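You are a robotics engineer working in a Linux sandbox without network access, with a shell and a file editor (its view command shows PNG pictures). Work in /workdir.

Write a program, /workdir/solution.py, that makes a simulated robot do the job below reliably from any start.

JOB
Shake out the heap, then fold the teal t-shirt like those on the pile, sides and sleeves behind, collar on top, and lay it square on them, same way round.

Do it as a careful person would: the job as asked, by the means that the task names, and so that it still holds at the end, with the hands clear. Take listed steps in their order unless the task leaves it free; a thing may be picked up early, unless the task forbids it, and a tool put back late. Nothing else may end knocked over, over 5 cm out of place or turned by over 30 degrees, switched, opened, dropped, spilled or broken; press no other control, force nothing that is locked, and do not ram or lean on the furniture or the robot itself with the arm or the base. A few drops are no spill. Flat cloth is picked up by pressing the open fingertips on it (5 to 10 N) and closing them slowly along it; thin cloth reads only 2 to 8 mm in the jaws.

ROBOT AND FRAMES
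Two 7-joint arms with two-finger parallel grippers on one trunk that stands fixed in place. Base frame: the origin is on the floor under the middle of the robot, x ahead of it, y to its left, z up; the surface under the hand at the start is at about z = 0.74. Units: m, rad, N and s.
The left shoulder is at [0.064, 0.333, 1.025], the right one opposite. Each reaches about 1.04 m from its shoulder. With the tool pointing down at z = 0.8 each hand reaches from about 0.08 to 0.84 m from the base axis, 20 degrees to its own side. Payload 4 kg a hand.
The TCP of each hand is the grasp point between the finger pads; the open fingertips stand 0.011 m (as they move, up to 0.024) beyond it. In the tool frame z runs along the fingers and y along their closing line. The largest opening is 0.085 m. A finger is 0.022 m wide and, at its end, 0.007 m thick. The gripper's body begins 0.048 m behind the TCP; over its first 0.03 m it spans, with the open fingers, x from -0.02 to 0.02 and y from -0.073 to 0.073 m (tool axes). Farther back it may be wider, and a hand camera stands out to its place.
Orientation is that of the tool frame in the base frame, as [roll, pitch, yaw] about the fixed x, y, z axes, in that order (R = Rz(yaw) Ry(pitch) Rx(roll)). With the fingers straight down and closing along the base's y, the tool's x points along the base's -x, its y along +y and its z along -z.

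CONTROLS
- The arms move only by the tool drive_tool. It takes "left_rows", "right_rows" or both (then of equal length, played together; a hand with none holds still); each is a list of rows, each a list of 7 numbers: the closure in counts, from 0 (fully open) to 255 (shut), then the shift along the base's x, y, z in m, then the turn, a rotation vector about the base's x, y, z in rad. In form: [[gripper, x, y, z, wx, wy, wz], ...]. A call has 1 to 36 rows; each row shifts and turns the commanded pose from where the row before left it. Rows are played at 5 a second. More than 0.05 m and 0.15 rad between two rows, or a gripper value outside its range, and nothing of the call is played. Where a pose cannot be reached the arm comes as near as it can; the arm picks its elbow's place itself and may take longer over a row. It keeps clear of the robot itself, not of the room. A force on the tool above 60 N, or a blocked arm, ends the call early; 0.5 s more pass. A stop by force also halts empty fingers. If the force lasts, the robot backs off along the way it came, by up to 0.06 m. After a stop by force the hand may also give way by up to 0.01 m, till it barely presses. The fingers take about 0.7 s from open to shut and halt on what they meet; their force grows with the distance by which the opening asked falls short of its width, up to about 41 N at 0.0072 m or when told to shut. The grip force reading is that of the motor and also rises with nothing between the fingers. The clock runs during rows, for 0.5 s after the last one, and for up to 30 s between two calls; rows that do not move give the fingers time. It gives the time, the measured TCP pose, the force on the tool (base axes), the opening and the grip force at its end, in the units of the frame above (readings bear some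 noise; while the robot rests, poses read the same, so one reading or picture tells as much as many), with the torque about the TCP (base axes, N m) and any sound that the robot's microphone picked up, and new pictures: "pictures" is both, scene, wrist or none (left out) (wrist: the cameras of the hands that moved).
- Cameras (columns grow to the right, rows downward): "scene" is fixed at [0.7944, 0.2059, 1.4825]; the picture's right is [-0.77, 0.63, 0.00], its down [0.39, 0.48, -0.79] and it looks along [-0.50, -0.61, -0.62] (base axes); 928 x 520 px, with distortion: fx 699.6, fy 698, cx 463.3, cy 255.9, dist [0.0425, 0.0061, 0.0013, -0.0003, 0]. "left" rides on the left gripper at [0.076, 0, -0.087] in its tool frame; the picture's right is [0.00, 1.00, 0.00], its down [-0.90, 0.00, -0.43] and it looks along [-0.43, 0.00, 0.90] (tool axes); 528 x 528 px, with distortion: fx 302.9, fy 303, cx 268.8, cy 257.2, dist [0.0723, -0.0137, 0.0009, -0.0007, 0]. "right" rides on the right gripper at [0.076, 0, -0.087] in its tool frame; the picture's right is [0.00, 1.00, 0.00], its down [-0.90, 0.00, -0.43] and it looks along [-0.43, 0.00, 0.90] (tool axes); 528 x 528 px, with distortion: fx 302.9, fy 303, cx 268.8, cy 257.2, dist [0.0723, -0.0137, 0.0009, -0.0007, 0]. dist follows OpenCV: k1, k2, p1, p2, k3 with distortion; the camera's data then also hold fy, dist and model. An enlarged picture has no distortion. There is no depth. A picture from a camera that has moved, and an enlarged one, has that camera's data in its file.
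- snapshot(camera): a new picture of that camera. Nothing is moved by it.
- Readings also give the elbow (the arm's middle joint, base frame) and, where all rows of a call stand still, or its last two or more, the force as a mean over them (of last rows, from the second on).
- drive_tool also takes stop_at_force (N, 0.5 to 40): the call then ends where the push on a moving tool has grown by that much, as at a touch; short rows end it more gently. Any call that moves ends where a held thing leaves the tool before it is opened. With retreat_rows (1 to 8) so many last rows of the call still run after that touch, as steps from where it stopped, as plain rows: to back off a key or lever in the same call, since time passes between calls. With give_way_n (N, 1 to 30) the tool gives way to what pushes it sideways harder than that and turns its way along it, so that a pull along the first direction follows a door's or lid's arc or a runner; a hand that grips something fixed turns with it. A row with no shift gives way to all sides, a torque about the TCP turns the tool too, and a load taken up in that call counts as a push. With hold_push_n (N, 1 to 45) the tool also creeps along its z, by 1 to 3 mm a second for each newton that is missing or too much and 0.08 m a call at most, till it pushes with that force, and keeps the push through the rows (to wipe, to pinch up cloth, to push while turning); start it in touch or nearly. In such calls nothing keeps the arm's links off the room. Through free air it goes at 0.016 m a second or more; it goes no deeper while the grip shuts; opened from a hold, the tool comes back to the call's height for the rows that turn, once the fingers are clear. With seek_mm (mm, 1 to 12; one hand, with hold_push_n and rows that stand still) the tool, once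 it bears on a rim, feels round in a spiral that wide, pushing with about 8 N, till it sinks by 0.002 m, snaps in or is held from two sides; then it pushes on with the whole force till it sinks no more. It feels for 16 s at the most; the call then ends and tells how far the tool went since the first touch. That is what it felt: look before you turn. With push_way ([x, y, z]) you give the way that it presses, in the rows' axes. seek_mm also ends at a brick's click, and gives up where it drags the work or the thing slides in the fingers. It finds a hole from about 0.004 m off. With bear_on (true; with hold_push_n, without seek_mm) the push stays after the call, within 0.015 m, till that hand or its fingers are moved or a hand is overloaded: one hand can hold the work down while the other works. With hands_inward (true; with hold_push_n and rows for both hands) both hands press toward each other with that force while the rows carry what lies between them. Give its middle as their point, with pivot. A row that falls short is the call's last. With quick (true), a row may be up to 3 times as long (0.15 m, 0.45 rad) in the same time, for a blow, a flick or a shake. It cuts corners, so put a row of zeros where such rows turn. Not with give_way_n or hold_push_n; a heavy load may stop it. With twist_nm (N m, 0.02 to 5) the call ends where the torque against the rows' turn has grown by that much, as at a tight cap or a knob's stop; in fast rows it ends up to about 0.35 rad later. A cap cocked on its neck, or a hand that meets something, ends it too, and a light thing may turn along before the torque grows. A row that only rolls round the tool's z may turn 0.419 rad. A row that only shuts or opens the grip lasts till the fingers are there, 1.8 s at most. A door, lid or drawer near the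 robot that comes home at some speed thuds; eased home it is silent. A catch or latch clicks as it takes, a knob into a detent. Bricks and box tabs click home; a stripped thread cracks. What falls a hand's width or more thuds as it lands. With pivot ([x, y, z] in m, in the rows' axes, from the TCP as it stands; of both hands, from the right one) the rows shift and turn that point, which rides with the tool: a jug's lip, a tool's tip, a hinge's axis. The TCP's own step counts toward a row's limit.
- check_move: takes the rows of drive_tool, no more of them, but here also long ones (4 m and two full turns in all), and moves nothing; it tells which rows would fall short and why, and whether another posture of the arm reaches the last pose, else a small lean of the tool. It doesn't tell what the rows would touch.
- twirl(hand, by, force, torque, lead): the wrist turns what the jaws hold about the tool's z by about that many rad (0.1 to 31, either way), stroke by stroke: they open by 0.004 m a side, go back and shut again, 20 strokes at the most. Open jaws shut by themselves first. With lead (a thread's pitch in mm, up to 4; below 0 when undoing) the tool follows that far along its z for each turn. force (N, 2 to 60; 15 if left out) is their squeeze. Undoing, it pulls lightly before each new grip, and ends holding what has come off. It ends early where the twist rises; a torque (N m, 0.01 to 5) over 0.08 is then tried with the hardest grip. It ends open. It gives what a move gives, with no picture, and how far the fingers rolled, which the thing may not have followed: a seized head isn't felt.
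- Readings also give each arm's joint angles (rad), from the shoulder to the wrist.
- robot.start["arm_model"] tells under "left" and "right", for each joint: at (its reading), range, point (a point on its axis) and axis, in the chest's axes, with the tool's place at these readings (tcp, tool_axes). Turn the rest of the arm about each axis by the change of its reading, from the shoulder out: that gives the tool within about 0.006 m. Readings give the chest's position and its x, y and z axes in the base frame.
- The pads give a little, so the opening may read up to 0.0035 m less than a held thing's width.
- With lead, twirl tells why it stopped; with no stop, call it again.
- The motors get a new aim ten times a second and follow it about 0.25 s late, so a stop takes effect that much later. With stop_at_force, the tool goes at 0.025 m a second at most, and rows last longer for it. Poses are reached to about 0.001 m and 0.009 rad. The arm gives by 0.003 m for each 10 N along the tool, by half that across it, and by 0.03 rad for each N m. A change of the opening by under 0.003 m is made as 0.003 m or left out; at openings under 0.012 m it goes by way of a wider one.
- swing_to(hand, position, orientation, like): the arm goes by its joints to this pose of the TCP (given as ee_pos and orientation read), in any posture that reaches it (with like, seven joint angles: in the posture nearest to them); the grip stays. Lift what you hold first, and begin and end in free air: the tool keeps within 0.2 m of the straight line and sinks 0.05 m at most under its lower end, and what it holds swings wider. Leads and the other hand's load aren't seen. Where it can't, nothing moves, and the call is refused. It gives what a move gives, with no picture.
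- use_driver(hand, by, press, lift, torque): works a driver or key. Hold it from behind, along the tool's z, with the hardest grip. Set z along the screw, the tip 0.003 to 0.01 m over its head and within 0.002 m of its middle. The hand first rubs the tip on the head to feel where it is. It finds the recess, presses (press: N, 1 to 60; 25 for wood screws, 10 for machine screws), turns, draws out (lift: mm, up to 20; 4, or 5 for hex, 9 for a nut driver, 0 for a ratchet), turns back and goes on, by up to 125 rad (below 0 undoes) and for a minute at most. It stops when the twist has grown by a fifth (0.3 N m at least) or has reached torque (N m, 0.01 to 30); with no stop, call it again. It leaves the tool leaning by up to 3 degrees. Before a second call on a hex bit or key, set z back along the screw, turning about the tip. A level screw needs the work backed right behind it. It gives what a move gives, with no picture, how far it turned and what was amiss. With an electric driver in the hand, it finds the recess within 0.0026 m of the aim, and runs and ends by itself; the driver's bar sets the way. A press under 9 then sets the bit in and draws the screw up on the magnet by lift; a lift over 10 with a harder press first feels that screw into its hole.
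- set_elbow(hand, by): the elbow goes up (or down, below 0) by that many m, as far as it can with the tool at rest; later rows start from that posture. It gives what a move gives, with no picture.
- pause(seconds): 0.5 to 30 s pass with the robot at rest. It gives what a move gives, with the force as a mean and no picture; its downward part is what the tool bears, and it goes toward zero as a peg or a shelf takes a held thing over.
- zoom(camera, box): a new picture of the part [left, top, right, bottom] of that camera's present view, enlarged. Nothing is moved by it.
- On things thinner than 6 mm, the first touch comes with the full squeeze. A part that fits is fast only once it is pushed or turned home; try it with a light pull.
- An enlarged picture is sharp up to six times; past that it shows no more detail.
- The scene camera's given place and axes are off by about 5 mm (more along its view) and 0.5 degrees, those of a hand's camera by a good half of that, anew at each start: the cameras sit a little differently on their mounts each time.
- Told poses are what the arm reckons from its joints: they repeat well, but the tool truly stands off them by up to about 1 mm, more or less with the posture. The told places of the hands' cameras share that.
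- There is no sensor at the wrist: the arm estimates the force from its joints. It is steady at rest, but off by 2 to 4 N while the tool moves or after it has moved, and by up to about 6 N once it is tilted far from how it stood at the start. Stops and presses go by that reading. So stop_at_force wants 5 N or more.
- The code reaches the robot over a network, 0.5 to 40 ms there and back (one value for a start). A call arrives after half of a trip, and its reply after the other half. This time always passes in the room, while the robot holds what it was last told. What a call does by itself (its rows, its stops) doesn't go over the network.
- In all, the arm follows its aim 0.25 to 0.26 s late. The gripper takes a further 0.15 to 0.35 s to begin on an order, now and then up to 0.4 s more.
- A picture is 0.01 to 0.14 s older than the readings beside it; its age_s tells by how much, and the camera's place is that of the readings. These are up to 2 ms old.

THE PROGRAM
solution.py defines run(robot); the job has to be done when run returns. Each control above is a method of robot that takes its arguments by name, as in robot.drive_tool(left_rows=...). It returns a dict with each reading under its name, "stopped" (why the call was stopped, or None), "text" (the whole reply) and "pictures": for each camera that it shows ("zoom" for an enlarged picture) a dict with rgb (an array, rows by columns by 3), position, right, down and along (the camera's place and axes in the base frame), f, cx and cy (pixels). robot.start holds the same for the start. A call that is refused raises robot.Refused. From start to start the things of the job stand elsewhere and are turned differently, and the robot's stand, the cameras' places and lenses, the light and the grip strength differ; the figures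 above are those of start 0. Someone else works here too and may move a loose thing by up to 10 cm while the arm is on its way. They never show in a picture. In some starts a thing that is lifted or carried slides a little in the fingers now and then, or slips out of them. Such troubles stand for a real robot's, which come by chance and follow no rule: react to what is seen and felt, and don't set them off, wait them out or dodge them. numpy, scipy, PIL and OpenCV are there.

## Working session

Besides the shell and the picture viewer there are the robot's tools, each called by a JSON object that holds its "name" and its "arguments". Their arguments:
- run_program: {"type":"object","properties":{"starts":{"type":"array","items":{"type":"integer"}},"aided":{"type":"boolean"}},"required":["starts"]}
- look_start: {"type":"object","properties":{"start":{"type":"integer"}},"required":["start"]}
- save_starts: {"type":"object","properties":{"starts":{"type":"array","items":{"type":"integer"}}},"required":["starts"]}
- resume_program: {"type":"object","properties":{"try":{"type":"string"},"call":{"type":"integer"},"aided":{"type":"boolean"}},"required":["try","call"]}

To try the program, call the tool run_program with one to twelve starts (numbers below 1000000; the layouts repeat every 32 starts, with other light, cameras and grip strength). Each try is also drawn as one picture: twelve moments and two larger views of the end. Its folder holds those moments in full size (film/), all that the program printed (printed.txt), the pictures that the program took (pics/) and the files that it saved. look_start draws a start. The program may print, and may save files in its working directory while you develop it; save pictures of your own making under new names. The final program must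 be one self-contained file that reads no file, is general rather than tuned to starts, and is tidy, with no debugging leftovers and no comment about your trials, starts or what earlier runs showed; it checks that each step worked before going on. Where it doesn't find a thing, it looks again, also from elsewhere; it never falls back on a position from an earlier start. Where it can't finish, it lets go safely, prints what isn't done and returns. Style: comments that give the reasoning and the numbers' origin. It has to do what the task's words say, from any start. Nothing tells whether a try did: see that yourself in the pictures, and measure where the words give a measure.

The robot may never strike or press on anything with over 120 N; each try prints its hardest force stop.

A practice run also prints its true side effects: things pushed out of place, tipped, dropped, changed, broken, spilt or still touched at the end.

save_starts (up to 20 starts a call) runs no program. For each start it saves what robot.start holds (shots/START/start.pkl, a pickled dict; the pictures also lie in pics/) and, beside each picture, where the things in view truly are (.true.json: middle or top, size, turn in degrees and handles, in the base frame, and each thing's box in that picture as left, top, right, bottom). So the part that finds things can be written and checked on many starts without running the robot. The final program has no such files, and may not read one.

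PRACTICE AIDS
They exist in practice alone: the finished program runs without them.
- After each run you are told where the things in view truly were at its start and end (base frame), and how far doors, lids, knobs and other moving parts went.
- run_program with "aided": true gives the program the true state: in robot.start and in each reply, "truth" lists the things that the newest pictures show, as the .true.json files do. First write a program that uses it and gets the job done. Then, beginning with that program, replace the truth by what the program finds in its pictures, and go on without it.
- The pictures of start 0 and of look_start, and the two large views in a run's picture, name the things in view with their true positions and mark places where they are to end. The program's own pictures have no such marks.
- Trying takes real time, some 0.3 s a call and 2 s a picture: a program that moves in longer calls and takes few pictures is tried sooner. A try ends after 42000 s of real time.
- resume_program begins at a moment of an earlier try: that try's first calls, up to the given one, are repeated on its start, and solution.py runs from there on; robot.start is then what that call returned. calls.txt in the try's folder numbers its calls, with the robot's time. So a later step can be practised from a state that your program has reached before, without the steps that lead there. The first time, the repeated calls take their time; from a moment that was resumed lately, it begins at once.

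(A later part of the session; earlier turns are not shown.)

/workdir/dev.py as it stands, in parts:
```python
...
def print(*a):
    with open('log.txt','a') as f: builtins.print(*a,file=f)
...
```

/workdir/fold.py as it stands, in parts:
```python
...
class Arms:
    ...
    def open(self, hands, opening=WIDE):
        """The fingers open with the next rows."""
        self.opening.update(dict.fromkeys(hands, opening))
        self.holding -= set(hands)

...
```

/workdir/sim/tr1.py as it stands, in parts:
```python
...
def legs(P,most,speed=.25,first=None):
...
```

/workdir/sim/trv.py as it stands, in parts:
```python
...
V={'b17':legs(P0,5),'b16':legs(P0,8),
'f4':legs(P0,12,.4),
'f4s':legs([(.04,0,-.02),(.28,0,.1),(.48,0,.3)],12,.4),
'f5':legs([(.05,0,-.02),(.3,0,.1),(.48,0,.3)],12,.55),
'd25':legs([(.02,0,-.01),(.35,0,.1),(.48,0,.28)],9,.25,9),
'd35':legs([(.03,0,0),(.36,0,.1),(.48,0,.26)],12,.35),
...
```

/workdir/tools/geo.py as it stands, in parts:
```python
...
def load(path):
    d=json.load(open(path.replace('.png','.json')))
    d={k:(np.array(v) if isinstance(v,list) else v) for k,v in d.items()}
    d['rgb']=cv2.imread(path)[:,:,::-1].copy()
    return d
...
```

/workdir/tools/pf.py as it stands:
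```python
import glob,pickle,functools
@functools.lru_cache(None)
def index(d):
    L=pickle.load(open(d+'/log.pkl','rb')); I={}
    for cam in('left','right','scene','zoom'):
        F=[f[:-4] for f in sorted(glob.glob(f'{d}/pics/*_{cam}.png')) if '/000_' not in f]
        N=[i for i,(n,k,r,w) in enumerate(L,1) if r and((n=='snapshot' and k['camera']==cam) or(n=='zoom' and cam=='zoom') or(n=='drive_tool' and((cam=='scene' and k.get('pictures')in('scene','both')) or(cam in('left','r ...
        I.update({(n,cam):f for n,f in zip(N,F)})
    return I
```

```bash
cd /workdir; sed -n 760,1070p fold.py
```

```text
                   holder: [arms.facing(holder, (arms.at[holder][:2] + start) / 2, 1.15, 20)]}, 0.4)
        arms.move({holder: [arms.facing(holder, start, TABLE + max(self.hang, 0.66) + 0.08)]}, 0.4)
        arms.shake([holder])
        # The tip must touch down moving, or the cloth would settle on top of it.  Friction then holds
        # the trailing cloth in a catenary, so the hand goes on sideways farther than down.
        path = [arms.facing(holder, start + distance * way, TABLE + max(self.hang - drop, 0.1))
                for distance, drop in ((0.02, -0.03), (0.2, 0.07), (0.48, 0.32))]
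        watch = arms.facing(taker, start + 0.09 * way, 1.05, 20)
        arms.move({holder: path, taker: [arms.at[taker]] * 2 + [watch]})
        # If the shirt was too short to reach the table, the next trail has to go lower.
        whole, self.hang = self.hang == DIAGONAL, self.hang - 0.15
        self.take_tip(taker, -way, watch)
        self.hang = DIAGONAL
        # Only a diagonal touches down early enough to lie 0.265 behind the hand.  The left hand needs the very
        # corner of the hem, since from beside it the shirt hangs in ridges; that makes 0.43 or more.
        behind = np.linalg.norm(self.span()[:2])
        print(f'tip {behind:.3f} behind')  # DEV
        if whole and behind > {'left': 0.36, 'right': 0.265}[holder] and holder in arms.holding:
            return True
        arms.open([holder])
        return False

    def span(self):
        return self.arms.at['left'][:3] - self.arms.at['right'][:3]

    def carry(self, span, line):
        """Move the held line, which is span long; each entry gives the right hand's xy, the bearing
        of the left hand from it, and the height.  Both hands turn with the line."""
        arms, paths = self.arms, {hand: [] for hand in HANDS}
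        for xy, angle, height in line:
            for hand, distance in zip(HANDS, (span, 0)):
                at = xy + distance * heading(angle)
                # The wad under the fingertips is up to 0.02 thick and must not drag the pile along.
                z = max(TABLE + height, PILE_TOP + 0.035 if self.by_pile(at, 0.04) else 0)
                paths[hand].append(spot(at, z, arms.at[hand][3] + wrapped(angle - bearing(self.span()))))
        arms.move(paths)

    def lay(self, span, depth, y, end, stretch=0.0):
        """Lift the shirt by both hands, span apart, so that it hangs by depth, shake it, wider by stretch,
        and draw it flat onto the table.  The right hand goes along y and ends at x = end."""
        arms = self.arms
        # Cloth doesn't slide, so the draw must be as long as the hang and the bend where it lands,
        # as far as the left arm reaches and the table's depth of 0.8 allows.
        shoulder = arms.shoulder['left']
        reach = shoulder[0] + np.sqrt(1.03 ** 2 - (y + span - shoulder[1]) ** 2 - (TABLE + depth - shoulder[2]) ** 2)
        far = min(end + depth + 0.04, reach, self.near + 0.7)
        paths = {}
        for hand, offset in zip(HANDS, (span + stretch, 0)):
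            top = spot((min(far, 0.82), y + offset), TABLE + depth + 0.1, -10)
            paths[hand] = [arms.at[hand] * 0.7 + top * 0.3 + [0, 0, 0.05, 0, 0], top]
        arms.move(paths, 0.35)
        arms.shake(HANDS)
        self.carry(span, [((far, y), 90, depth + 0.01)])
        self.carry(span, [((far + share * (end - far), y), 90, height)
                          for share, height in ((0.3, 0.76 * depth), (0.73, 0.33 * depth), (1, 0.05))])

    def take_sleeve(self):
        """The shirt lies doubled on its diagonal.  The right hand takes the free sleeve.  Tells whether
        the left hand holds the hem corner below it, and the shirt will land face up from these two."""
        arms = self.arms
        ends = {hand: arms.at[hand][:2] for hand in HANDS}
        arms.release(['right'])
        arms.open(['right'])
        watch = spot((ends['right'][0] + 0.24, self.right + 0.36), 1.15, 0, 20)
        arms.move({'right': [spot((0.5, self.right + 0.2), 1.0, 0), watch]}, 0.4)
        # Only the part with the collar and the free sleeve shows its true outline.
        view = self.shirt_view([arms.photo('right')]).hide(GRID[..., 0] < ends['right'][0] + 0.15)
        fits = []
        for hand, side in zip(HANDS, (1, -1)):
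            # If this hand has the hem corner, the shirt's axis lies about 50 degrees off the draw,
            # and the slack has let the shirt fall about 0.05 outward and 0.07 towards that hand.
            corner = ends[hand] + (0.05, 0.07 * side)
            guesses = [(*(corner + (dx, dy) - placed((0, 0, -side * angle), (HEM, side * SEAM))), -side * angle)
                       for angle in range(35, 66, 5) for dx in np.arange(-0.1, 0.07, 0.02)
                       for dy in np.arange(-0.08, 0.09, 0.02)]
            pose, agreement = view.fit(SHIRT, guesses)
            sleeve_off = np.linalg.norm(placed(pose, (SLEEVE_TIP[0], side * SLEEVE_TIP[1]))
                                        - self.tip_hold(view, heading(pose[2] + 90 * side), 0))
            inside = area_of(placed(pose, SHIRT)) & view.known
            overlap = (inside & view.cloth).sum() / (inside | view.cloth).sum()
            print(f'sleeve fit {side} {pose.round(2)} agreement {agreement:.2f} off {sleeve_off:.3f} overlap {overlap:.2f} ahead {pose[0] - corner[0]:.3f}')  # DEV
            plausible = abs(pose[2] + 47 * side) < 17 and pose[0] > corner[0]
            if plausible and agreement > 0.5 and overlap > 0.9 and sleeve_off < 0.05:
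                fits.append((agreement, side, pose[2] + 90 * side))
        # Where nothing fits, the right hand mostly had the collar, and then a sleeve lies ahead on its right.
        _, side, direction = max(fits, default=(0, 0, -35))
        # Lifting the sleeve turns this part over, so it has to show its back now.
        print(f'side {side}, print {view.print.sum() * CELL ** 2 / PRINT_AREA:.2f}')  # DEV
        if side != 1 or view.shows_print():
            arms.release(['left'])
            arms.move({'left': self.waiting()['left']}, 0.4)
        self.take_tip('right', heading(direction), watch)
        return 'left' in arms.holding

    def shake_out(self):
        """Pass the shirt on to the other hand.  Once the hands have its diagonal, spread it."""
        if self.trail('right' if 'right' in self.arms.holding else 'left'):
            # The trailed cloth has 0.08 or more of slack.  Doubled on the diagonal it hangs by 0.46.
            span = min(np.linalg.norm(self.span()) + 0.07, 0.65)
            self.lay(span, 0.47, self.right + 0.105, max(self.near + 0.02, self.pile[0] - 0.11))
            if self.take_sleeve():
                # From its side the shirt hangs by 0.67.  Shaken with that edge taut, it lets its folds fall out.
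                self.lay(SIDE_SPAN, 0.67, self.right + 0.14, self.near + 0.015, 0.03)
                self.arms.release(HANDS)

    # -- folding

    def spread_pose(self, view):
        """The shirt's pose, if it lies face up with the cross fold flat from seam to seam.  Shallow creases
        and a tucked collar fall out as it is lifted; a deep ridge pulls a seam 0.03 or more out of line."""
        for pose in view.prints(SPREAD_TURN):
            middle = placed(pose, (CROSS_FOLD, 0))
            seams = np.array([view.extent(middle, pose[2] + turn) for turn in (90, -90)])
            body = view.covered(placed(pose, band(CROSS_FOLD - 0.1, 0.1, 0.2)))
            creased = view.creased(placed(pose, band(CROSS_FOLD - 0.05, 0.05, 0.2)))
            sleeve = view.covered(placed(pose, np.array([*SLEEVE, SHOULDER]) * [1, -1]))
            print(f'spread at {pose.round(3)}: seams {seams.round(3)} body {body:.2f} creased {creased:.3f} sleeve {sleeve:.2f}')  # DEV
            flat = abs(seams - SEAM).max() < 0.026 and body > 0.95 and creased < 0.045 and sleeve > 0.3
            if flat and abs(pose[2] - SPREAD_TURN) < 22:
                return pose

    def halved_pose(self, view):
        """The shirt's pose, if it lies beside the pile with its hem behind."""
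        for pose in view.prints(HALVED_TURN):
            if (abs(pose[2] - HALVED_TURN) < 22 and not self.by_pile(pose[:2], 0)
                    and view.extent(placed(pose, (0, -SIDE_FOLD)), pose[2] + 180) < 0.19):
                return pose

    def squared_up(self, view, pose):
        """The halved shirt's pose with its axis through the collar, if it lies well enough to go on."""
        collar = view.collar(pose)
        if collar is None:
            return None
        pose = pose + [0, 0, bearing(collar)]
        fold = -view.extent(placed(pose, (0, -SIDE_FOLD)), pose[2] + 180)
        seam = view.extent(placed(pose, (FOLD_EDGE + 0.04, 0)), pose[2] - 90)
        creased = view.creased(placed(pose, [(-0.09, 0), (0.15, 0), (0.15, -0.17), (-0.09, -0.17)]))
        print(f'halved at {pose.round(3)}: fold {fold:.3f} seam {seam:.3f} creased {creased:.3f}')  # DEV
        # The hands laid the cross fold square to HALVED_TURN; 8 degrees off that is 0.02 at its ends.
        square = abs(pose[2] - HALVED_TURN) < 8 and (abs(collar - (0.234, 0)) < (0.018, 0.035)).all()
        if square and abs(fold - FOLD_EDGE) < 0.03 and abs(seam - SEAM) < 0.035 and creased < 0.04:
            return pose

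    def fold_across(self, view, pose):
        """Lift the shirt by both side seams on the cross fold and draw it down with the collar half on top."""
        arms = self.arms
        middle = placed(pose, (CROSS_FOLD, 0))
        targets = {}
        for hand, angle in zip(HANDS, (pose[2] + 90, pose[2] - 90)):
            xy = middle + (view.extent(middle, angle) - 0.025) * heading(angle)
            # The fingers close across the fold, unless the hand has to tilt: then they must close level.
            near = np.linalg.norm(xy - arms.shoulder[hand][:2]) < 0.68
            targets[hand] = spot(xy, TABLE, pose[2] + 90) if near else arms.facing(hand, xy, TABLE)
        # The turn that follows would carry the right elbow to the wall, so it starts 0.9 rad inward.
        arms.swing('right', spot(targets['right'][:2] + [0.05, -0.05], 1.0, targets['right'][3]), 0.9)
        self.pinch(targets, SEAM_OPENING)
        # The collar ends turned to the right, which brings the right side fold within both hands' reach.
        angle, length = HALVED_TURN + 90, COLLAR - FOLD_EDGE
        span = np.linalg.norm(self.span())
        end = np.array([max(self.near + 0.03, 0.31), self.right + 0.265])
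        start = np.array([0.74, self.right + 0.105])
        pivot = start + span * heading(angle)
        turning = [(pivot - span * heading(a), a, length + 0.06) for a in (25, 48, angle)]
        self.carry(span, [(arms.at['right'][:2] + [0.03, 0], bearing(self.span()), 0.2)] + turning)
        self.carry(span, [(start, angle, length)])
        # Once the hem touches, the hands go sideways farther than down, to draw it out flat underneath.
        self.carry(span, [(start + share * (end - start), angle, height)
                          for share, height in ((0.22, 0.26), (0.6, 0.17), (0.95, 0.045), (1, 0.02))])
        arms.release(HANDS)

    def fold_onto_pile(self, view, pose):
        """Lift the halved shirt by its right side fold and lower it onto the pile in a zigzag."""
        arms = self.arms
        fold = -view.extent(placed(pose, (0, -SIDE_FOLD)), pose[2] + 180)
        # The right hand is as near the shoulder as it can be with the hem still under it; the hem
        # would hang askew otherwise.
        holds = {'left': fold + 0.022, 'right': min(2 * fold - HEM - 0.02, 0.16)}
        self.pinch({hand: spot(placed(pose, (x, -SIDE_FOLD)), TABLE + 0.003, pose[2]) for hand, x in holds.items()},
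                   FOLD_OPENING)

        def follow(frames):
            # High up the right hand has to tilt; the left tilts with it to keep its camera clear.
            arms.move({hand: [spot(placed(frame, (x, y)), z, frame[2], min(60 * (z - PILE_TOP), 14) * (hand == 'left'))
                              for frame, y, z in frames] for hand, x in holds.items()})

        # Half of the gathered cloth stands above the fingertips; the rest of the width hangs below them.
        pleat = FOLD_OPENING / 2
        hang = SIDE_FOLD + SLEEVE_TIP[1] - pleat
        top = PILE_TOP + 0.006
        # A length that differs from the pile's is shared between both ends.  The rest makes up for the
        # zigzag, which leaves the top layer 0.005 to the left and turned by a degree.
        pile = np.append(placed(self.pile, ((FOLD_EDGE - fold) / 2, -0.005)), self.pile[2] - 1)
        between = (pose + pile) / 2 + [0.05, 0, 0]
        landing = 2 * SIDE_FOLD - SLEEVE_TIP[1] + 0.01
        # Peel it off the table in an arc, until it hangs free.
        follow([(pose, -SIDE_FOLD + 0.02, TABLE + 0.15), (pose + [0.05, 0, 0], -0.02, TABLE + 0.33),
                (between, landing, top + hang + 0.04), (pile, landing, top + hang + 0.04)])
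        arms.call('pause', seconds=0.5)
        # The far side lands first and is laid out past the left fold; coming back rolls that fold into place.
        follow([(pile, landing, top + hang - 0.02), (pile, 0.06, top + hang - 0.11),
                (pile, SIDE_FOLD + OVERLAY, top + 0.235)])
        follow([(pile, 0.07, top + 0.18), (pile, -SIDE_FOLD + pleat + 0.03, top + 0.06),
                (pile, -SIDE_FOLD + pleat, top + 0.02)])
        self.on_pile = True
        arms.release(HANDS)

    def flaw(self):
        """What is amiss with the top of the pile, if anything."""
        view = TopView(self.photos[:1], PILE_TOP + 0.015)
        poses = view.prints(self.pile[2])
        if not poses:
            return 'its print does not show whole'
        askew = np.linalg.norm(placed(poses[0], FOLDED) - placed(self.pile, FOLDED), axis=1).max()
        creased = view.creased(placed(self.pile, band(-0.09, 0.16, 0.115)))
        # How far the cloth reaches past each of the pile's four edges, as those show from above.
        lengthwise, across = np.linspace((-0.13, 0), (0.26, 0), 80), np.linspace((0, -0.16), (0, 0.16), 65)
        edges = [(lengthwise, 90, 0.138), (lengthwise, -90, 0.138), (across, 180, 0.109), (across, 0, COLLAR)]
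        past = [np.array([view.extent(start, self.pile[2] + turn) for start in placed(self.pile, starts)]) - edge
                for starts, turn, edge in edges]
        print(f'on the pile at {own(self.pile, poses[0][:2]).round(3)} {poses[0][2] - self.pile[2]:.1f}: askew {askew:.3f} creased {creased:.3f} {view.creased(placed(self.pile, band(0.12, 0.2, 0.1))):.3f} past', [(round(1000 * np.median(p)), round(1000 * p.max())) for p in past])  # DEV
        # The print's place is true to 0.005; its angle only to 2 degrees, which is 0.01 at the corners.
        if np.hypot(*(poses[0] - self.pile)[:2]) > 0.022 or askew > 0.04 or max(map(np.median, past)) > 0.022:
            return 'it does not lie square on the others'
        # Each half of an edge is taken by itself, so that a slight slant doesn't count.
        if max(half.max() - max(np.median(half), 0) for side in past for half in np.array_split(side, 2)) > 0.016:
            return 'a part of it sticks out'
        if creased > 0.02:
            return 'it is not smooth'

    # -- the whole

    def work_on_table(self, view):
        """Take the step that the shirt is ready for."""
        # The right camera sees all of a halved shirt; a seam between two pictures would skew its angle.
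        single = TopView(self.photos[1:2], TABLE + 0.006)
        if (halved := self.halved_pose(single)) is not None:
            if (pose := self.squared_up(single, halved)) is not None:
                self.fold_onto_pile(single, pose)
            else:
                self.take_collar(halved)
        elif (pose := self.spread_pose(view)) is not None:
            self.fold_across(view, pose)
        else:
            self.grasp()

    def step(self):
        """Look at the shirt and do what its state calls for.  Tells whether the work is at an end."""
        self.look()
        if not self.on_pile:
            self.pile = find_pile(self.photos, self.pile)
            view = self.find_shirt()
            if view is None:
                self.take_off_pile()
            else:
                self.work_on_table(view)
            return False
        flaw = self.flaw()
        # Beginning again takes a fifth of the time allowed, or a third with setbacks.
        if flaw and self.time_used() < 0.6:
            print('folding it again, since', flaw)
            self.take_off_pile()
            return False
        print(f'not done: the shirt is on the pile, but {flaw}' if flaw else 'done')
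        return True

    def put_down(self):
        """Lay down what is still held, along the middle of the strip, and lift the hand clear."""
        arms = self.arms
        if not arms.holding:
            return
        hand = max(arms.holding)
        arms.open([OTHER[hand]])
        try:
            arms.move({OTHER[hand]: self.waiting()[OTHER[hand]]}, 0.4)
            arms.move({hand: [arms.facing(hand, (x, self.right + 0.33), TABLE + height)
                              for x, height in ((0.75, 0.55), (0.45, 0.08))]})
            arms.release([hand])
        except Setback:
            arms.open([hand])
            arms.still([hand])

    def run(self):
        self.survey()
        while self.setbacks < 9 and self.time_used() < 0.88:
            try:
                if self.arms.holding:
                    self.shake_out()
                elif self.step():
                    return
                self.setbacks = 0
            except Setback as setback:
                print('setback:', setback)
                self.setbacks += 1
                if self.setbacks % 3 == 0:
                    self.put_down()
        print('not done: the shirt could not be folded onto the pile')
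        self.put_down()


def run(robot):
    try:
        Job(robot).run()
    except (LookupError, Setback) as reason:
        print('not done:', reason)
```

```bash
cd /workdir/sim; cat tr0.py; echo ------; cat tr1.py; echo ------; cat trv.py; ls /tmp/hang_*.pkl | wc -l; ls /tmp/hang_*.pkl | head -60 | tr '\n' ' '
```

```text
# hanging states for the trail study
from world import *
from multiprocessing import Pool
A=np.array
HOLD={'S':(-.352,.485),'H':(.222,.008),'N':(.05,.56)}
def job(a):
    kind,c,layers,seed=a; rng=np.random.default_rng(seed)
    w=World(wall=-5,near=3,pile=(9,9,0),c=c,layers=layers,h=.0115 if layers==1 else .013,mu=.9,mus=.7); w.c.lo[:2]=[-9,-9]; w.c.hi[0]=9
    w.place(0,0,0,rng.choice([-1,1])); w.go(.2); p=w.at(*HOLD[kind]); H=w.H['right']; w.H['left'].p=A([0,0,9.])
    H.R=down(rng.uniform(0,360)); H.p=p+[0,0,.02]; w.attach('right',np.where(np.linalg.norm(w.c.U-HOLD[kind],axis=1)<.016)[0])
    d=rng.normal(0,.2,2); w.go(right=np.r_[p[:2]*.5+d,1.15],v=.45)
    R=Rot.from_rotvec(np.radians(65)*A([0,-1,0])).as_matrix()@H.R
    w.go(right=(A([0,0,1.66]),R),v=.45)
    for z in(1.56,1.66,1.56,1.66): w.go(.3,right=A([0,0,z]))
    w.go(2.0); X=w.c.X[:,:3]; hp=X[H.held].mean(0)
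    print(a,[(n,(w.at(*q)-hp).round(2).tolist()) for n,q in dict(H0=(-.23,0),H1=(.23,0),S0=(.36,.49),S1=(-.36,.49),N=(0,.641)).items()],flush=True)
    pickle.dump((a,X.copy(),H.p,H.R,H.held),open('/tmp/hang_%s_%s_%d_%d.pkl'%a,'wb'))
    return render.draw(render.lookat([1.6,0,1.5],[0,0,1.2],420,250,330),250,330,w,[],False)
if __name__=='__main__':
    J=[(k,c,1,s) for k in 'SH' for s,c in enumerate((.018,.022,.026,.022))]+[(k,.022,2,s) for k in 'SH' for s in (4,5)]
    with Pool(2) as p: sheet(p.map(job,J,1),per=6)
------
# trail study: tr1.py kind variant...
from world import *
from multiprocessing import Pool
import glob
A=np.array
# a path is a list of calls; a call is a list of (along, across, drop, rows); drop is relative to 0.77
def legs(P,most,speed=.25,first=None):
    pts=[A([0,0,-.08])]
    for q in P:
        q=A(q,float); n=int(np.linalg.norm(q-pts[-1])/(.2*speed)+1); pts+=list(np.linspace(pts[-1],q,n+1)[1:])
    pts=pts[1:]; calls=[]
    if first: calls.append(pts[:first]); pts=pts[first:]
    k=int(np.ceil(len(pts)/most))
    while pts: m=int(np.ceil(len(pts)/k)); calls.append(pts[:m]); pts=pts[m:]; k-=1
    return calls
exec(open('trv.py').read())
def job(a):
    f,ang,name=a; (kind,c,layers,seed),X,hp,hR,held=pickle.load(open(f,'rb'))
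    w=World(wall=-5,near=3,pile=(9,9,0),c=c,layers=layers,h=.0115 if layers==1 else .013,mu=.9,mus=.7); w.c.lo[:2]=[-9,-9]; w.c.hi[0]=9
    low=X[X[:,2].argmin()]; R=rz(np.radians(ang)-np.arctan2(low[1],low[0])); g=X[held].mean(0); H=w.H['right']; w.H['left'].p=A([0,0,9.])
    rng=np.random.default_rng(ang+seed*1000); dz=rng.uniform(-.02,.035); off=A([0,0,.74+.85+dz]); w.c.X[:,:3]=(X-g)@R.T+off; H.p=R@(hp-g)+off; H.R=R@hR; w.attach('right',held); base=H.p-[0,0,.08]
    w.c.Ve[:,:2]=np.outer((g[2]-X[:,2])/.78,rng.normal(0,.07,2)); lag=[H.p.copy(),H.p.copy()]; cmd=H.p.copy()
    def run(T,to):
        nonlocal cmd
        n=round(T/.01); a0=cmd.copy()
        for k in range(1,n+1):
            cmd=a0+(to-a0)*k/n; lag[0]+=(cmd-lag[0])*.12; lag[1]+=(lag[0]-lag[1])*.12; w.tick({'right':(lag[1].copy(),H.R)})
    for call in V[name]:
        for q in call: run(.2,base+q*[1,1,-1])
        run(.6,cmd.copy())
    X=w.c.X[:,:3]; U=w.c.U; way=A(WAY.get(name,(1,0)),float); way/=np.linalg.norm(way); tipi=np.argmin(X[:,:2]@way); tip=X[tipi,:2]
    arc=X[abs(np.linalg.norm(X[:,:2]-tip,axis=1)-.02)<.006,:2]; d=arc.mean(0)-tip; xy=tip+.01*d/np.linalg.norm(d)
    zone=(abs((X[:,:2]-xy)@way)<.014)&(abs((X[:,:2]-xy)@[-way[1],way[0]])<.02)&(X[:,2]<.78)
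    goal=(.23,0) if kind=='S' else(-.36,.49); D=np.linalg.norm(U[zone]-goal,axis=1)
    if kind=='H': D=np.minimum(D,np.linalg.norm(U[zone]-(-.33,.44),axis=1))
    im=render.draw(render.lookat([tip[0]+.12,tip[1],2.7],[tip[0]+.12,tip[1],.74],1000,200,220,(1,0,0)),200,220,w,[],False) if PIC else None
    if PIC: cv2.putText(im,f'{ang} {D.max():.2f}',(3,12),0,.45,(255,255,0),1)
    other=np.linalg.norm(U-goal,axis=1)>(.13 if kind=='S' else .2); out=(X[other,:2]@way).min()-xy@way
    return D.max(),out,np.linalg.norm(X[held].mean(0)[:2]-xy),xy,im
PIC=0
if __name__=='__main__':
    kind=sys.argv[1]; F=sorted(glob.glob(f'/tmp/hang_{kind}.pkl')); ims=[]; ANG=(0,40,90,180,270,320)
    with Pool(2) as p:
        for name in sys.argv[2:]:
            print(name,[len(c) for c in V[name]]); n=0; al=[]
            for f in F:
                R=p.map(job,[(f,a,name) for a in ANG],1); ims+=[r[4] for r in R]; n+=sum(r[0]<.055 for r in R); al+=R
                print('  ',f[10:-4],' '.join(f"{r[0]*100:3.0f}/{r[1]*100:2.0f}/{r[2]*100:2.0f}" for r in R),flush=True)
            print('  clean',n,'of',len(al),'out %.3f behind %.2f'%(np.mean([max(r[1],0)*(r[0]<.1) for r in al]),np.mean([r[2] for r in al])))
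    if PIC: sheet(ims[:36],per=6)
------
P0=[(.02,0,-.03),(.2,0,.07),(.48,0,.32)]
V={'b17':legs(P0,5),'b16':legs(P0,8),
'f4':legs(P0,12,.4),
'f4s':legs([(.04,0,-.02),(.28,0,.1),(.48,0,.3)],12,.4),
'f5':legs([(.05,0,-.02),(.3,0,.1),(.48,0,.3)],12,.55),
'd25':legs([(.02,0,-.01),(.35,0,.1),(.48,0,.28)],9,.25,9),
'd35':legs([(.03,0,0),(.36,0,.1),(.48,0,.26)],12,.35),
'lin':legs([(.02,0,-.01),(.48,0,.26)],12,.35),
}
WAY={}
12
/tmp/hang_H_0.018_1_0.pkl /tmp/hang_H_0.022_1_1.pkl /tmp/hang_H_0.022_1_3.pkl /tmp/hang_H_0.022_2_4.pkl /tmp/hang_H_0.022_2_5.pkl /tmp/hang_H_0.026_1_2.pkl /tmp/hang_S_0.018_1_0.pkl /tmp/hang_S_0.022_1_1.pkl /tmp/hang_S_0.022_1_3.pkl /tmp/hang_S_0.022_2_4.pkl /tmp/hang_S_0.022_2_5.pkl /tmp/hang_S_0.026_1_2.pkl 
```

```bash
cd /workdir; cat devrun.py; cat solution.py; ls tools tools/t sim v | head -150 | tr '\n' ' '
```

```text
"""development only: run fold.py with logging and inspection pictures"""
import sys; sys.path.insert(0,'/workdir')
import numpy as np, traceback, shutil, time
import fold, logbot
from logbot import log
fold.print=log
def zoom(job,xyz,half=.26):
    pic=job.arms.robot.start['pictures']['scene']; P=np.array(xyz)+half*np.array([[1,1,0],[1,-1,0],[-1,1,0],[-1,-1,0]])*.8
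    u,v=fold.project(pic,P); H,W=pic['rgb'].shape[:2]
    box=[int(max(u.min(),0)),int(max(v.min(),0)),int(min(u.max(),W)),int(min(v.max(),H))]
    if box[2]-box[0]>30 and box[3]-box[1]>30:
        try: job.arms.robot.zoom(camera='scene',box=box)
        except job.arms.robot.Refused: pass
def inspect(job):
    a=job.arms; p=job.pile; m=fold.placed(p,(.06,0)); zoom(job,[*m,.8])
    a.move({'left':[fold.spot(m+[-.03,0],1.08,0,15)],'right':[a.facing('right',m+[0,-.42],.98,0)]},.4); a.photo('left')
    a.move({'right':[fold.spot(m+[0,-.33],.92,-90,0)]},.4); a.photo('right')
    a.move({'left':[fold.spot(m+[.27,0],.97,0,0)]},.4); a.photo('left')
    a.move({'left':[fold.spot(m+[0.05,.3],1.0,90,0)]},.4); a.photo('left')
class Again(fold.Job):
    """inspects every finished fold, then folds again whatever the verdict"""
    def flaw(s):
        r=fold.Job.flaw(s); log('FLAW',r)
        if not s.on_pile: return r
        R=s.arms.robot; R.limit+=200; inspect(s)
        if time.time()-R.t0>R.limit-4500: raise logbot.Abort('no time for another')
        s.look(); return r or 'practice'
    forced=False
    def squared_up(s,view,pose):
        r=fold.Job.squared_up(s,view,pose)
        if not s.forced and int(s.pile[0]*1e4)%6==0: s.forced=True; log('FORCED take_collar; gate said',r); return None
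        return r
    total=0
    def time_used(s):
        s.total+=s.setbacks>0
        if s.total>5 and time.time()-s.arms.robot.t0<7000: raise logbot.Abort('too many setbacks')
        return fold.Job.time_used(s)
def run(robot,limit,**const):
    shutil.copy('/workdir/fold.py','fold_used.txt'); log('variant',const)
    for k,v in const.items(): assert hasattr(fold,k); setattr(fold,k,v)
    R=logbot.Logged(robot,limit); job=Again(R)
    try: job.run()
    except (Exception,logbot.Abort): log(traceback.format_exc())
import sys; sys.path.insert(0,'/workdir')
import devrun
def run(robot):
    devrun.run(robot,19000)
sim: cloth.py drytest.py fake.py heap.py heap1_0.npy heap1_1.npy heap1_2.npy heap1_3.npy heap1_4.npy heap1_5.npy heap2_0.npy heap2_1.npy jit.py render.py t0.py t1.py t10.py t11.py t12.py t2.py t3.py t4.py t5.py t6.py t7.py t8.py t9.py tr0.py tr1.py trv.py tryit.py world.py  tools: film.py final.py geo.py hangs.py kin.py lg.py own.py pf.py q.py replay.py sheet.py sheet0.py short.sh side.py story.py t tipsheet.py tops.py trails.py tt.py vt.py  tools/t: c.py cf.py cone.py d.py dur.py e.py f.py g.py gf.py h.py i.py i2.py j.py k.py l.py ph.py pm.py rows.py seq.py td.py ts.py w.py  v: a.png a1.png a2.png b.png c.png fold_011.py fold_013.py fold_013b.py fold_014.py fold_014a.py fold_016.py fold_017.py solution_014.py starts0.png starts1.png starts2.png starts3.png 
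```

```bash
cd /workdir; cat tools/t/dur.py; echo -----; cat tools/t/td.py; echo -----; cat logbot.py; echo ----; cat tools/replay.py
```

```text
import pickle,glob,re,sys,numpy as np
for d in sorted(glob.glob('/workdir/runs/%s_*'%sys.argv[1])):
    try: L=pickle.load(open(d+'/log.pkl','rb'))
    except Exception as e: print(d,e); continue
    W={int(m[0]):int(m[1]) for m in re.findall(r'^#(\d+) .*\(\+(\d+)\)',open(d+'/log.txt').read(),re.M)}
    t=0; out=[]
    for i,(name,k,r,where) in enumerate(L,1):
        if r is None or 'time' not in r: continue
        dt=r['time']-t; t=r['time']
        if name=='drive_tool' and where.startswith('still') :
            rows=k.get('left_rows',k.get('right_rows')); hs=[h for h in('left','right') if h+'_rows' in k]
            kind='press' if len(rows)==4 else 'close' if 'hold_push_n' in k else 'shut' if 'shut' in where else 'open'
            out.append(f"{i}{kind[0]}{len(hs)} {dt:.1f}s/{W.get(i)}w"+('!' if r['stopped'] else '')+(' '+','.join('%.1f'%(1000*r[h+'_width']) for h in hs) if kind in('close','shut') else ''))
    print(d[-11:],' | '.join(out))
-----
import sys,pickle,numpy as np,glob
from scipy.spatial.transform import Rotation as Rot
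N=['H0','H1','S0','S1','N']
def tip(r,h): return np.array(r[h+'_ee_pos'])+Rot.from_euler('xyz',r[h+'_orientation']).apply([0,0,.022])
def tr(r):
    for t in r.get('truth',[]):
        if t['name']=='teal t-shirt' and 'own_corners' in t: return np.array(t['own_corners']+[t['neck']])
only=sys.argv[2] if len(sys.argv)>2 else 'S'
for d in sorted(glob.glob('/workdir/runs/'+sys.argv[1]+'_*')):
    L=pickle.load(open(d+'/log.pkl','rb'))
    for i,(n,k,r,w) in enumerate(L):
        if r and 'shake<trail' in w and 'shake<' not in L[i+1][3] if i+1<len(L) else 0:
            h=[h for h in('left','right') if h+'_rows' in k][0]; T=tr(r)
            if T is None: continue
            p=tip(r,h); D=np.linalg.norm(T-p,axis=1); held=N[D.argmin()]
            if held[0] not in only or D.min()>.05: continue
            low=T[:,2].argmin(); a=np.radians(27 if h=='left' else -44); way=np.array([np.cos(a),np.sin(a)]); side=np.array([-way[1],way[0]])
            s=f'{d[-3:]}#{i+1} {h[0]} {held}>{N[low]} '
            j=i
            while 'shake<' in L[j][3]: j-=1
            while j<len(L) and L[j][0]!='snapshot':
                T=tr(L[j][2]); q=tip(L[j][2],h)
                if T is not None:
                    f=lambda v:'%4d'%round(1000*v)
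                    s+=('|' if j!=i else '#')+f"h{f((q-p)[:2]@way)} t{f((T[low]-p)[:2]@way)},{f((T[low]-p)[:2]@side)},{f(T[low,2]-.74)}"
                j+=1
            print(s)
-----
"""development only: a robot proxy that logs every call and adds scene pictures"""
import numpy as np, time, pickle, os, builtins, traceback, sys
class Abort(BaseException): pass
def log(*a):
    with open('log.txt','a') as f: builtins.print(*a,file=f)
class Logged:
    def __init__(s,robot,wall_limit=9000,scene=True):
        s.r=robot; s.start=robot.start; s.Refused=robot.Refused; s.n=0; s.t0=time.time(); s.L=[]; s.limit=wall_limit; s.scene=scene; s.T=None
    def __getattr__(s,name):
        def call(**k):
            if time.time()-s.t0>s.limit: raise Abort('wall time')
            where='<'.join(f.name for f in traceback.extract_stack()[::-1] if f.filename.endswith(('fold.py','solution.py')) and f.name not in('call','drive','run','<listcomp>','<dictcomp>'))
            if name=='drive_tool' and s.scene: k.setdefault('pictures','scene')
            s.n+=1; t=time.time()
            try: r=getattr(s.r,name)(**k)
            except s.Refused as e: log(f'#{s.n} {name} {where} REFUSED {e}'); s.L.append((name,k,None,where)); raise
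            s.L.append((name,k,{a:b for a,b in r.items() if a!='pictures'},where)); pickle.dump(s.L,open('log.pkl','wb'))
            n=len(k.get('left_rows',k.get('right_rows',[])))
            log(f"#{s.n} {name}[{n}] {where} t={r.get('time')} wall={time.time()-s.t0:.0f}(+{time.time()-t:.0f}) stop={r.get('stopped')}")
            if name not in('snapshot','zoom'):
                for h in('left','right'):
                    if name=='drive_tool' and h+'_rows' not in k and r[h+'_width']>0.02: continue
                    log('   ',h[0],r[h+'_ee_pos'],'w',r[h+'_width'],'F',r[h+'_contact_force'],'q',np.round(r[h+'_joint angles'],2).tolist(),'e',np.round(r[h+'_elbow'],2).tolist())
                for l in r['text'].split('\n'):
                    if (':' not in l or l.split(':')[0] not in r) and 'allow a turn' not in l and l.strip() and 'picture' not in l: log('    >',l[:240])
            for t in r.get('truth',[]):
                if t['name']=='teal t-shirt': s.T=t; log('    T',t.get('own_corners'),t.get('neck'),t.get('lies_open'),t.get('top_z'))
            return r
        return call
def start_number(): return int(os.getcwd().split('start')[-1].split('_')[0])
----
import sys,pickle,json,glob,cv2,numpy as np,os
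sys.path.insert(0,'/workdir')
import fold
from pf import index
def picture(d,n,cam):
    f=index(d)[n,cam]; j=json.load(open(f+'.json')); j['rgb']=cv2.imread(f+'.png')[...,::-1].copy()
    for k in('position','right','down','along'): j[k]=np.array(j[k])
    if 'f' not in j: j['f']=j['fx']
    return j
class Run:
    def __init__(s,name):
        s.d='/workdir/runs/'+name; s.L=pickle.load(open(s.d+'/log.pkl','rb')); s.n=int(name.split('start')[-1].split('_')[0]); s.name=name
        s.st=pickle.load(open(f'/workdir/shots/{s.n%32}/start.pkl','rb'))
    def arms(s,n):
        class R: start=s.st
        A=fold.Arms(R)
        for x in s.L[:n]:
            if x[2]: A.state.update(x[2])
        return A
    def photo(s,n):
        cam=s.L[n-1][1]['camera']; return s.arms(n).photo(cam,picture(s.d,n,cam))
    def truth(s,n):
        for x in s.L[:n][::-1]:
            for t in (x[2] or {}).get('truth',[]):
                if t['name']=='teal t-shirt': return t
    def looks(s): return [i for i,x in enumerate(s.L[:-1],1) if 'take_photos' in x[3] and x[1].get('camera')=='left']
def px(p): return (int((fold.ORIGIN[1]+599*fold.CELL-p[1])/fold.CELL),int((fold.ORIGIN[0]+399*fold.CELL-p[0])/fold.CELL))
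def image(view):
    im=np.clip(view.rgb,0,255).astype(np.uint8)[...,::-1]*view.known[...,None]; return np.ascontiguousarray(im[::-1,::-1])
def sheet(ims,per):
    ims=ims+[0*ims[0]]*(-len(ims)%per)
    if os.path.exists('/workdir/v/a.png'): os.remove('/workdir/v/a.png')
    cv2.imwrite('/workdir/v/a.png',np.vstack([np.hstack(ims[i:i+per]) for i in range(0,len(ims),per)]))
def job(R,n):
    """a Job as it stood after call n"""
    class B: start=R.st
    J=fold.Job(B); J.arms=R.arms(n); J.pile=None
    for k in R.looks():
        if J.pile is None: J.photos=[R.photo(k),R.photo(k+1)]; J.pile=fold.find_pile(J.photos,None)
    w=fold.find_wall(J.photos[1],J.pile); J.wall=J.pile[1]-.66 if w is None else w; J.right=max(J.wall,J.pile[1]-.7); J.near=max(.26,J.pile[0]-.17)
    return J
def outline(im,pose,O,c=(0,0,255)): cv2.polylines(im,[np.array([px(q) for q in fold.placed(pose,O)])],True,c,1)
```

```bash
cd /workdir/sim; cat >> trv.py <<'E'
V.update({
'lin45':legs([(.02,0,-.01),(.48,0,.26)],12,.45),
'lin32':legs([(.02,0,-.01),(.48,0,.32)],12,.4),
'lin22':legs([(.02,0,-.01),(.46,0,.22)],12,.4),
})
E
timeout 570 python tr1.py 'S_0.022_?_[145]' lin45 lin32 lin22; timeout 200 python tr1.py 'H_0.022_?_[145]' lin b17
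```

```text
lin45 [7]
   S_0.022_1_1   2/ 7/40   2/ 5/38   2/ 6/40   2/ 7/37   3/ 8/39   2/ 7/43
   S_0.022_2_4   4/ 3/38   4/ 4/41   3/ 6/44   3/ 8/41   3/ 5/39   3/ 3/39
   S_0.022_2_5   3/ 4/41   5/ 5/43   3/ 6/46   3/ 8/44   3/ 4/38   3/ 4/38
  clean 18 of 18 out 0.055 behind 0.40
lin32 [9]
   S_0.022_1_1   2/ 6/46   2/ 5/43   2/ 5/45   2/ 7/45   4/ 8/44   5/ 5/46
   S_0.022_2_4   4/ 3/42   4/ 3/45   7/ 5/48   3/ 8/47   3/ 5/45   3/ 4/44
   S_0.022_2_5   3/ 4/46   9/ 2/46   3/ 4/48   3/ 8/49   3/ 4/45   3/ 4/44
  clean 16 of 18 out 0.050 behind 0.45
lin22 [8]
   S_0.022_1_1   2/ 7/34   2/ 5/32   2/ 5/34   2/ 7/33   3/ 6/33   2/ 6/38
   S_0.022_2_4   4/ 3/32   4/ 4/36   3/ 5/39   3/ 8/36   3/ 5/33   3/ 2/33
   S_0.022_2_5   3/ 4/36   4/ 4/36   3/ 4/39   3/ 9/40   3/ 5/32   3/ 3/33
  clean 18 of 18 out 0.052 behind 0.35
lin [10]
   H_0.022_1_1  16/ 2/41  19/-0/36   2/ 2/35   4/ 2/40   2/ 0/39  20/ 0/41
   H_0.022_2_4  19/-0/38  19/-0/40  20/ 1/43   2/ 2/43  20/-0/37  19/-0/37
   H_0.022_2_5  19/-0/42   3/ 3/39   3/ 6/44   3/ 1/45  19/ 0/43  19/-0/43
  clean 7 of 18 out 0.009 behind 0.40
b17 [5, 5, 5]
   H_0.022_1_1  19/-0/41  20/ 1/37   3/ 7/34   3/ 6/38  20/-0/37  19/ 0/43
   H_0.022_2_4  19/ 0/35  19/ 2/44   3/ 4/44   3/10/44  35/-1/36  35/-1/35
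   H_0.022_2_5  19/ 0/42  23/-0/36   4/ 7/44   3/ 6/48  22/ 0/41  19/-0/39
  clean 6 of 18 out 0.022 behind 0.40
```

```bash
cd /workdir/runs/017_start150; ls; head -c 1500 calls.txt; echo; ls pics | head -5; ls pics | wc -l; cat pics/$(ls pics | grep json | sed -n 20p) | head -c 900; echo; ls film; cat /workdir/tools/pf.py | head -30
```

```text
calls.txt
film
film.png
fold_used.txt
log.pkl
log.txt
pics
printed.txt
solution.py
1 2.9 s drive_tool
2 12.3 s swing_to
3 22.1 s swing_to
4 22.1 s snapshot
5 22.2 s snapshot
6 23.5 s drive_tool
7 24.8 s swing_to
8 25.7 s swing_to
9 25.7 s snapshot
10 25.8 s snapshot
11 27.7 s drive_tool
12 27.8 s snapshot
13 29.1 s drive_tool
14 30.7 s drive_tool
15 32.0 s drive_tool
16 34.3 s drive_tool
17 36.1 s drive_tool
18 37.7 s drive_tool
19 39.2 s drive_tool
20 41.7 s drive_tool
21 43.5 s drive_tool
22 45.8 s drive_tool
23 45.8 s snapshot
24 48.4 s drive_tool
25 49.7 s drive_tool
26 51.0 s drive_tool
27 52.4 s drive_tool
28 54.8 s drive_tool
29 57.3 s drive_tool
30 60.0 s drive_tool
31 61.5 s drive_tool
32 63.8 s drive_tool
33 66.2 s drive_tool
34 66.2 s snapshot
35 67.6 s drive_tool
36 69.5 s drive_tool
37 70.8 s drive_tool
38 72.8 s drive_tool
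39 74.1 s drive_tool
40 77.2 s drive_tool
41 79.4 s drive_tool
42 81.0 s drive_tool
43 83.2 s drive_tool
44 85.7 s drive_tool
45 88.0 s drive_tool
46 89.5 s drive_tool
47 89.5 s snapshot
48 92.1 s drive_tool
49 94.4 s drive_tool
50 95.7 s drive_tool
51 97.7 s drive_tool
52 99.0 s drive_tool
53 101.3 s drive_tool
54 103.6 s drive_tool
55 105.6 s drive_tool
56 107.3 s drive_tool
57 109.6 s drive_tool
58 111.3 s drive_tool
59 112.6 s drive_tool
60 113.9 s drive_tool
61 114.9 s drive_tool
62 117.0 s drive_tool
63 118.2 s drive_tool
64 118.2 s snapshot
65 118.5 s snapshot
66 120.2 s drive_tool
67 122.3 s drive_tool
68 123.7 s drive_tool
69 125.0 s drive_tool
70 126.3 s drive_tool
71 127.9 s drive_tool
72 130.7 s drive_tool
73 132
000_left.json
000_left.png
000_right.json
000_right.png
000_scene.json
476
{"position": [0.8098, 0.2023, 1.3996], "right": [-0.7689, 0.6393, 0.0], "down": [0.3578, 0.4304, -0.8287], "along": [-0.5298, -0.6372, -0.5597], "f": 699.6, "cx": 463.3, "cy": 255.9, "fy": 698.0, "dist": [0.0425, 0.0061, 0.0013, -0.0003, 0], "model": "radial", "age_s": 0.093}
00_0s.png
01_285s.png
02_320s.png
03_350s.png
04_369s.png
05_381s.png
06_395s.png
07_402s.png
08_408s.png
09_417s.png
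10_423s.png
11_429s.png
import glob,pickle,functools
@functools.lru_cache(None)
def index(d):
    L=pickle.load(open(d+'/log.pkl','rb')); I={}
    for cam in('left','right','scene','zoom'):
        F=[f[:-4] for f in sorted(glob.glob(f'{d}/pics/*_{cam}.png')) if '/000_' not in f]
        N=[i for i,(n,k,r,w) in enumerate(L,1) if r and((n=='snapshot' and k['camera']==cam) or(n=='zoom' and cam=='zoom') or(n=='drive_tool' and((cam=='scene' and k.get('pictures')in('scene','both')) or(cam in('left','right') and k.get('pictures')in('wrist','both') and cam+'_rows' in k))))]
        I.update({(n,cam):f for n,f in zip(N,F)})
    return I
```

```bash
cd /workdir; cat > tools/t/tw.py <<'E'
import pickle,glob,re,sys,numpy as np
R=[]
for d in sorted(glob.glob('/workdir/runs/01[67]_*')):
    L=pickle.load(open(d+'/log.pkl','rb'))
    W={int(m[0]):int(m[1]) for m in re.findall(r'^#(\d+) .*\(\+(\d+)\)',open(d+'/log.txt').read(),re.M)}
    t=0
    for i,(name,k,r,where) in enumerate(L,1):
        if r is None or 'time' not in r: continue
        dt=r['time']-t; t=r['time']
        if name=='drive_tool' and i in W:
            n=len(k.get('left_rows',k.get('right_rows')))
            R.append((where.split('<shake_out')[0].split('<work')[0],n,dt,W[i],W[i]/dt))
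import collections
G=collections.defaultdict(list)
for r in R: G[r[0]].append(r[1:])
for w,v in sorted(G.items(),key=lambda x:-sum(a[2] for a in x[1]))[:26]:
    v=np.array(v); print(f'{w[:60]:60s} n={len(v):4d} sum={v[:,2].sum()/1000:5.1f}k dt/row={np.median((v[:,1]-.5)/v[:,0]):.2f} maxdt={v[:,1].max():.1f} rate med {np.median(v[:,3]):.0f} p95 {np.percentile(v[:,3],95):.0f} max {v[:,3].max():.0f} maxwall {v[:,2].max():.0f}')
E
python tools/t/tw.py
```

```text
move<trail                                                   n= 622 sum= 78.2k dt/row=0.30 maxdt=3.3 rate med 51 p95 103 max 156 maxwall 374
move<carry<lay                                               n= 364 sum= 38.1k dt/row=0.30 maxdt=3.2 rate med 51 p95 91 max 167 maxwall 387
move<lay                                                     n= 186 sum= 23.5k dt/row=0.30 maxdt=3.8 rate med 49 p95 107 max 147 maxwall 516
move<pinch<pinch<take_tip<trail                              n= 146 sum= 18.5k dt/row=0.35 maxdt=3.0 rate med 49 p95 103 max 119 maxwall 310
move<shake<trail                                             n= 167 sum= 17.3k dt/row=0.25 maxdt=3.3 rate med 46 p95 85 max 120 maxwall 383
move<take_sleeve                                             n= 172 sum= 14.4k dt/row=0.25 maxdt=2.8 rate med 50 p95 92 max 166 maxwall 309
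close<pinch<pinch<take_tip<trail                             n= 127 sum= 13.0k dt/row=0.22 maxdt=2.2 rate med 57 p95 105 max 167 maxwall 300
close<shut<pinch<pinch<take_tip<trail                        n= 127 sum= 12.7k dt/row=0.20 maxdt=2.2 rate med 58 p95 107 max 186 maxwall 316
move<carry<fold_across                                       n=  90 sum= 11.6k dt/row=0.27 maxdt=3.2 rate med 55 p95 136 max 195 maxwall 498
still<release<take_sleeve                                    n= 120 sum= 11.4k dt/row=0.90 maxdt=2.4 rate med 58 p95 116 max 162 maxwall 227
still<pinch<pinch<take_tip<trail                             n= 131 sum= 10.3k dt/row=0.20 maxdt=2.1 rate med 53 p95 100 max 125 maxwall 163
move<pinch<pinch<take_tip<take_sleeve                        n= 128 sum=  9.0k dt/row=0.33 maxdt=3.7 rate med 27 p95 72 max 96 maxwall 346
move<shake<lay                                               n=  94 sum=  8.9k dt/row=0.22 maxdt=2.7 rate med 46 p95 83 max 126 maxwall 227
close<shut<grasp                                             n=  44 sum=  8.8k dt/row=0.22 maxdt=2.5 rate med 93 p95 169 max 182 maxwall 419
move<carry<lay<lay_flat                                      n=  48 sum=  8.6k dt/row=0.29 maxdt=3.9 rate med 56 p95 98 max 104 maxwall 320
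move<follow<fold_onto_pile                                   n=  58 sum=  8.6k dt/row=0.31 maxdt=3.3 rate med 57 p95 92 max 112 maxwall 281
close<shut<pinch<pinch<take_tip<take_sleeve                  n=  76 sum=  8.5k dt/row=0.20 maxdt=1.8 rate med 64 p95 130 max 173 maxwall 311
close<pinch<pinch<take_tip<take_sleeve                       n=  76 sum=  8.4k dt/row=0.22 maxdt=2.5 rate med 61 p95 122 max 221 maxwall 486
still<pinch<pinch<take_tip<take_sleeve                       n=  83 sum=  7.5k dt/row=0.20 maxdt=1.4 rate med 58 p95 128 max 258 maxwall 336
move<release<take_sleeve                                     n= 120 sum=  6.5k dt/row=0.25 maxdt=1.7 rate med 54 p95 99 max 167 maxwall 184
move<lay<lay_flat                                            n=  32 sum=  6.2k dt/row=0.26 maxdt=3.2 rate med 75 p95 119 max 147 maxwall 370
move<carry<lay<lay_flat<lay_again                            n=  19 sum=  4.4k dt/row=0.31 maxdt=3.8 rate med 68 p95 152 max 153 maxwall 546
move<lay<lay_flat<lay_again                                  n=  15 sum=  3.0k dt/row=0.33 maxdt=3.4 rate med 81 p95 107 max 113 maxwall 340
close<pinch<pinch<fold_onto_pile                             n=  12 sum=  2.2k dt/row=0.32 maxdt=2.4 rate med 73 p95 191 max 193 maxwall 415
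move<shake<lay<lay_flat                                      n=  16 sum=  2.1k dt/row=0.25 maxdt=2.7 rate med 56 p95 92 max 96 maxwall 245
close<pinch<pinch<fold_across                                n=  15 sum=  2.0k dt/row=0.33 maxdt=2.4 rate med 58 p95 125 max 137 maxwall 315
```

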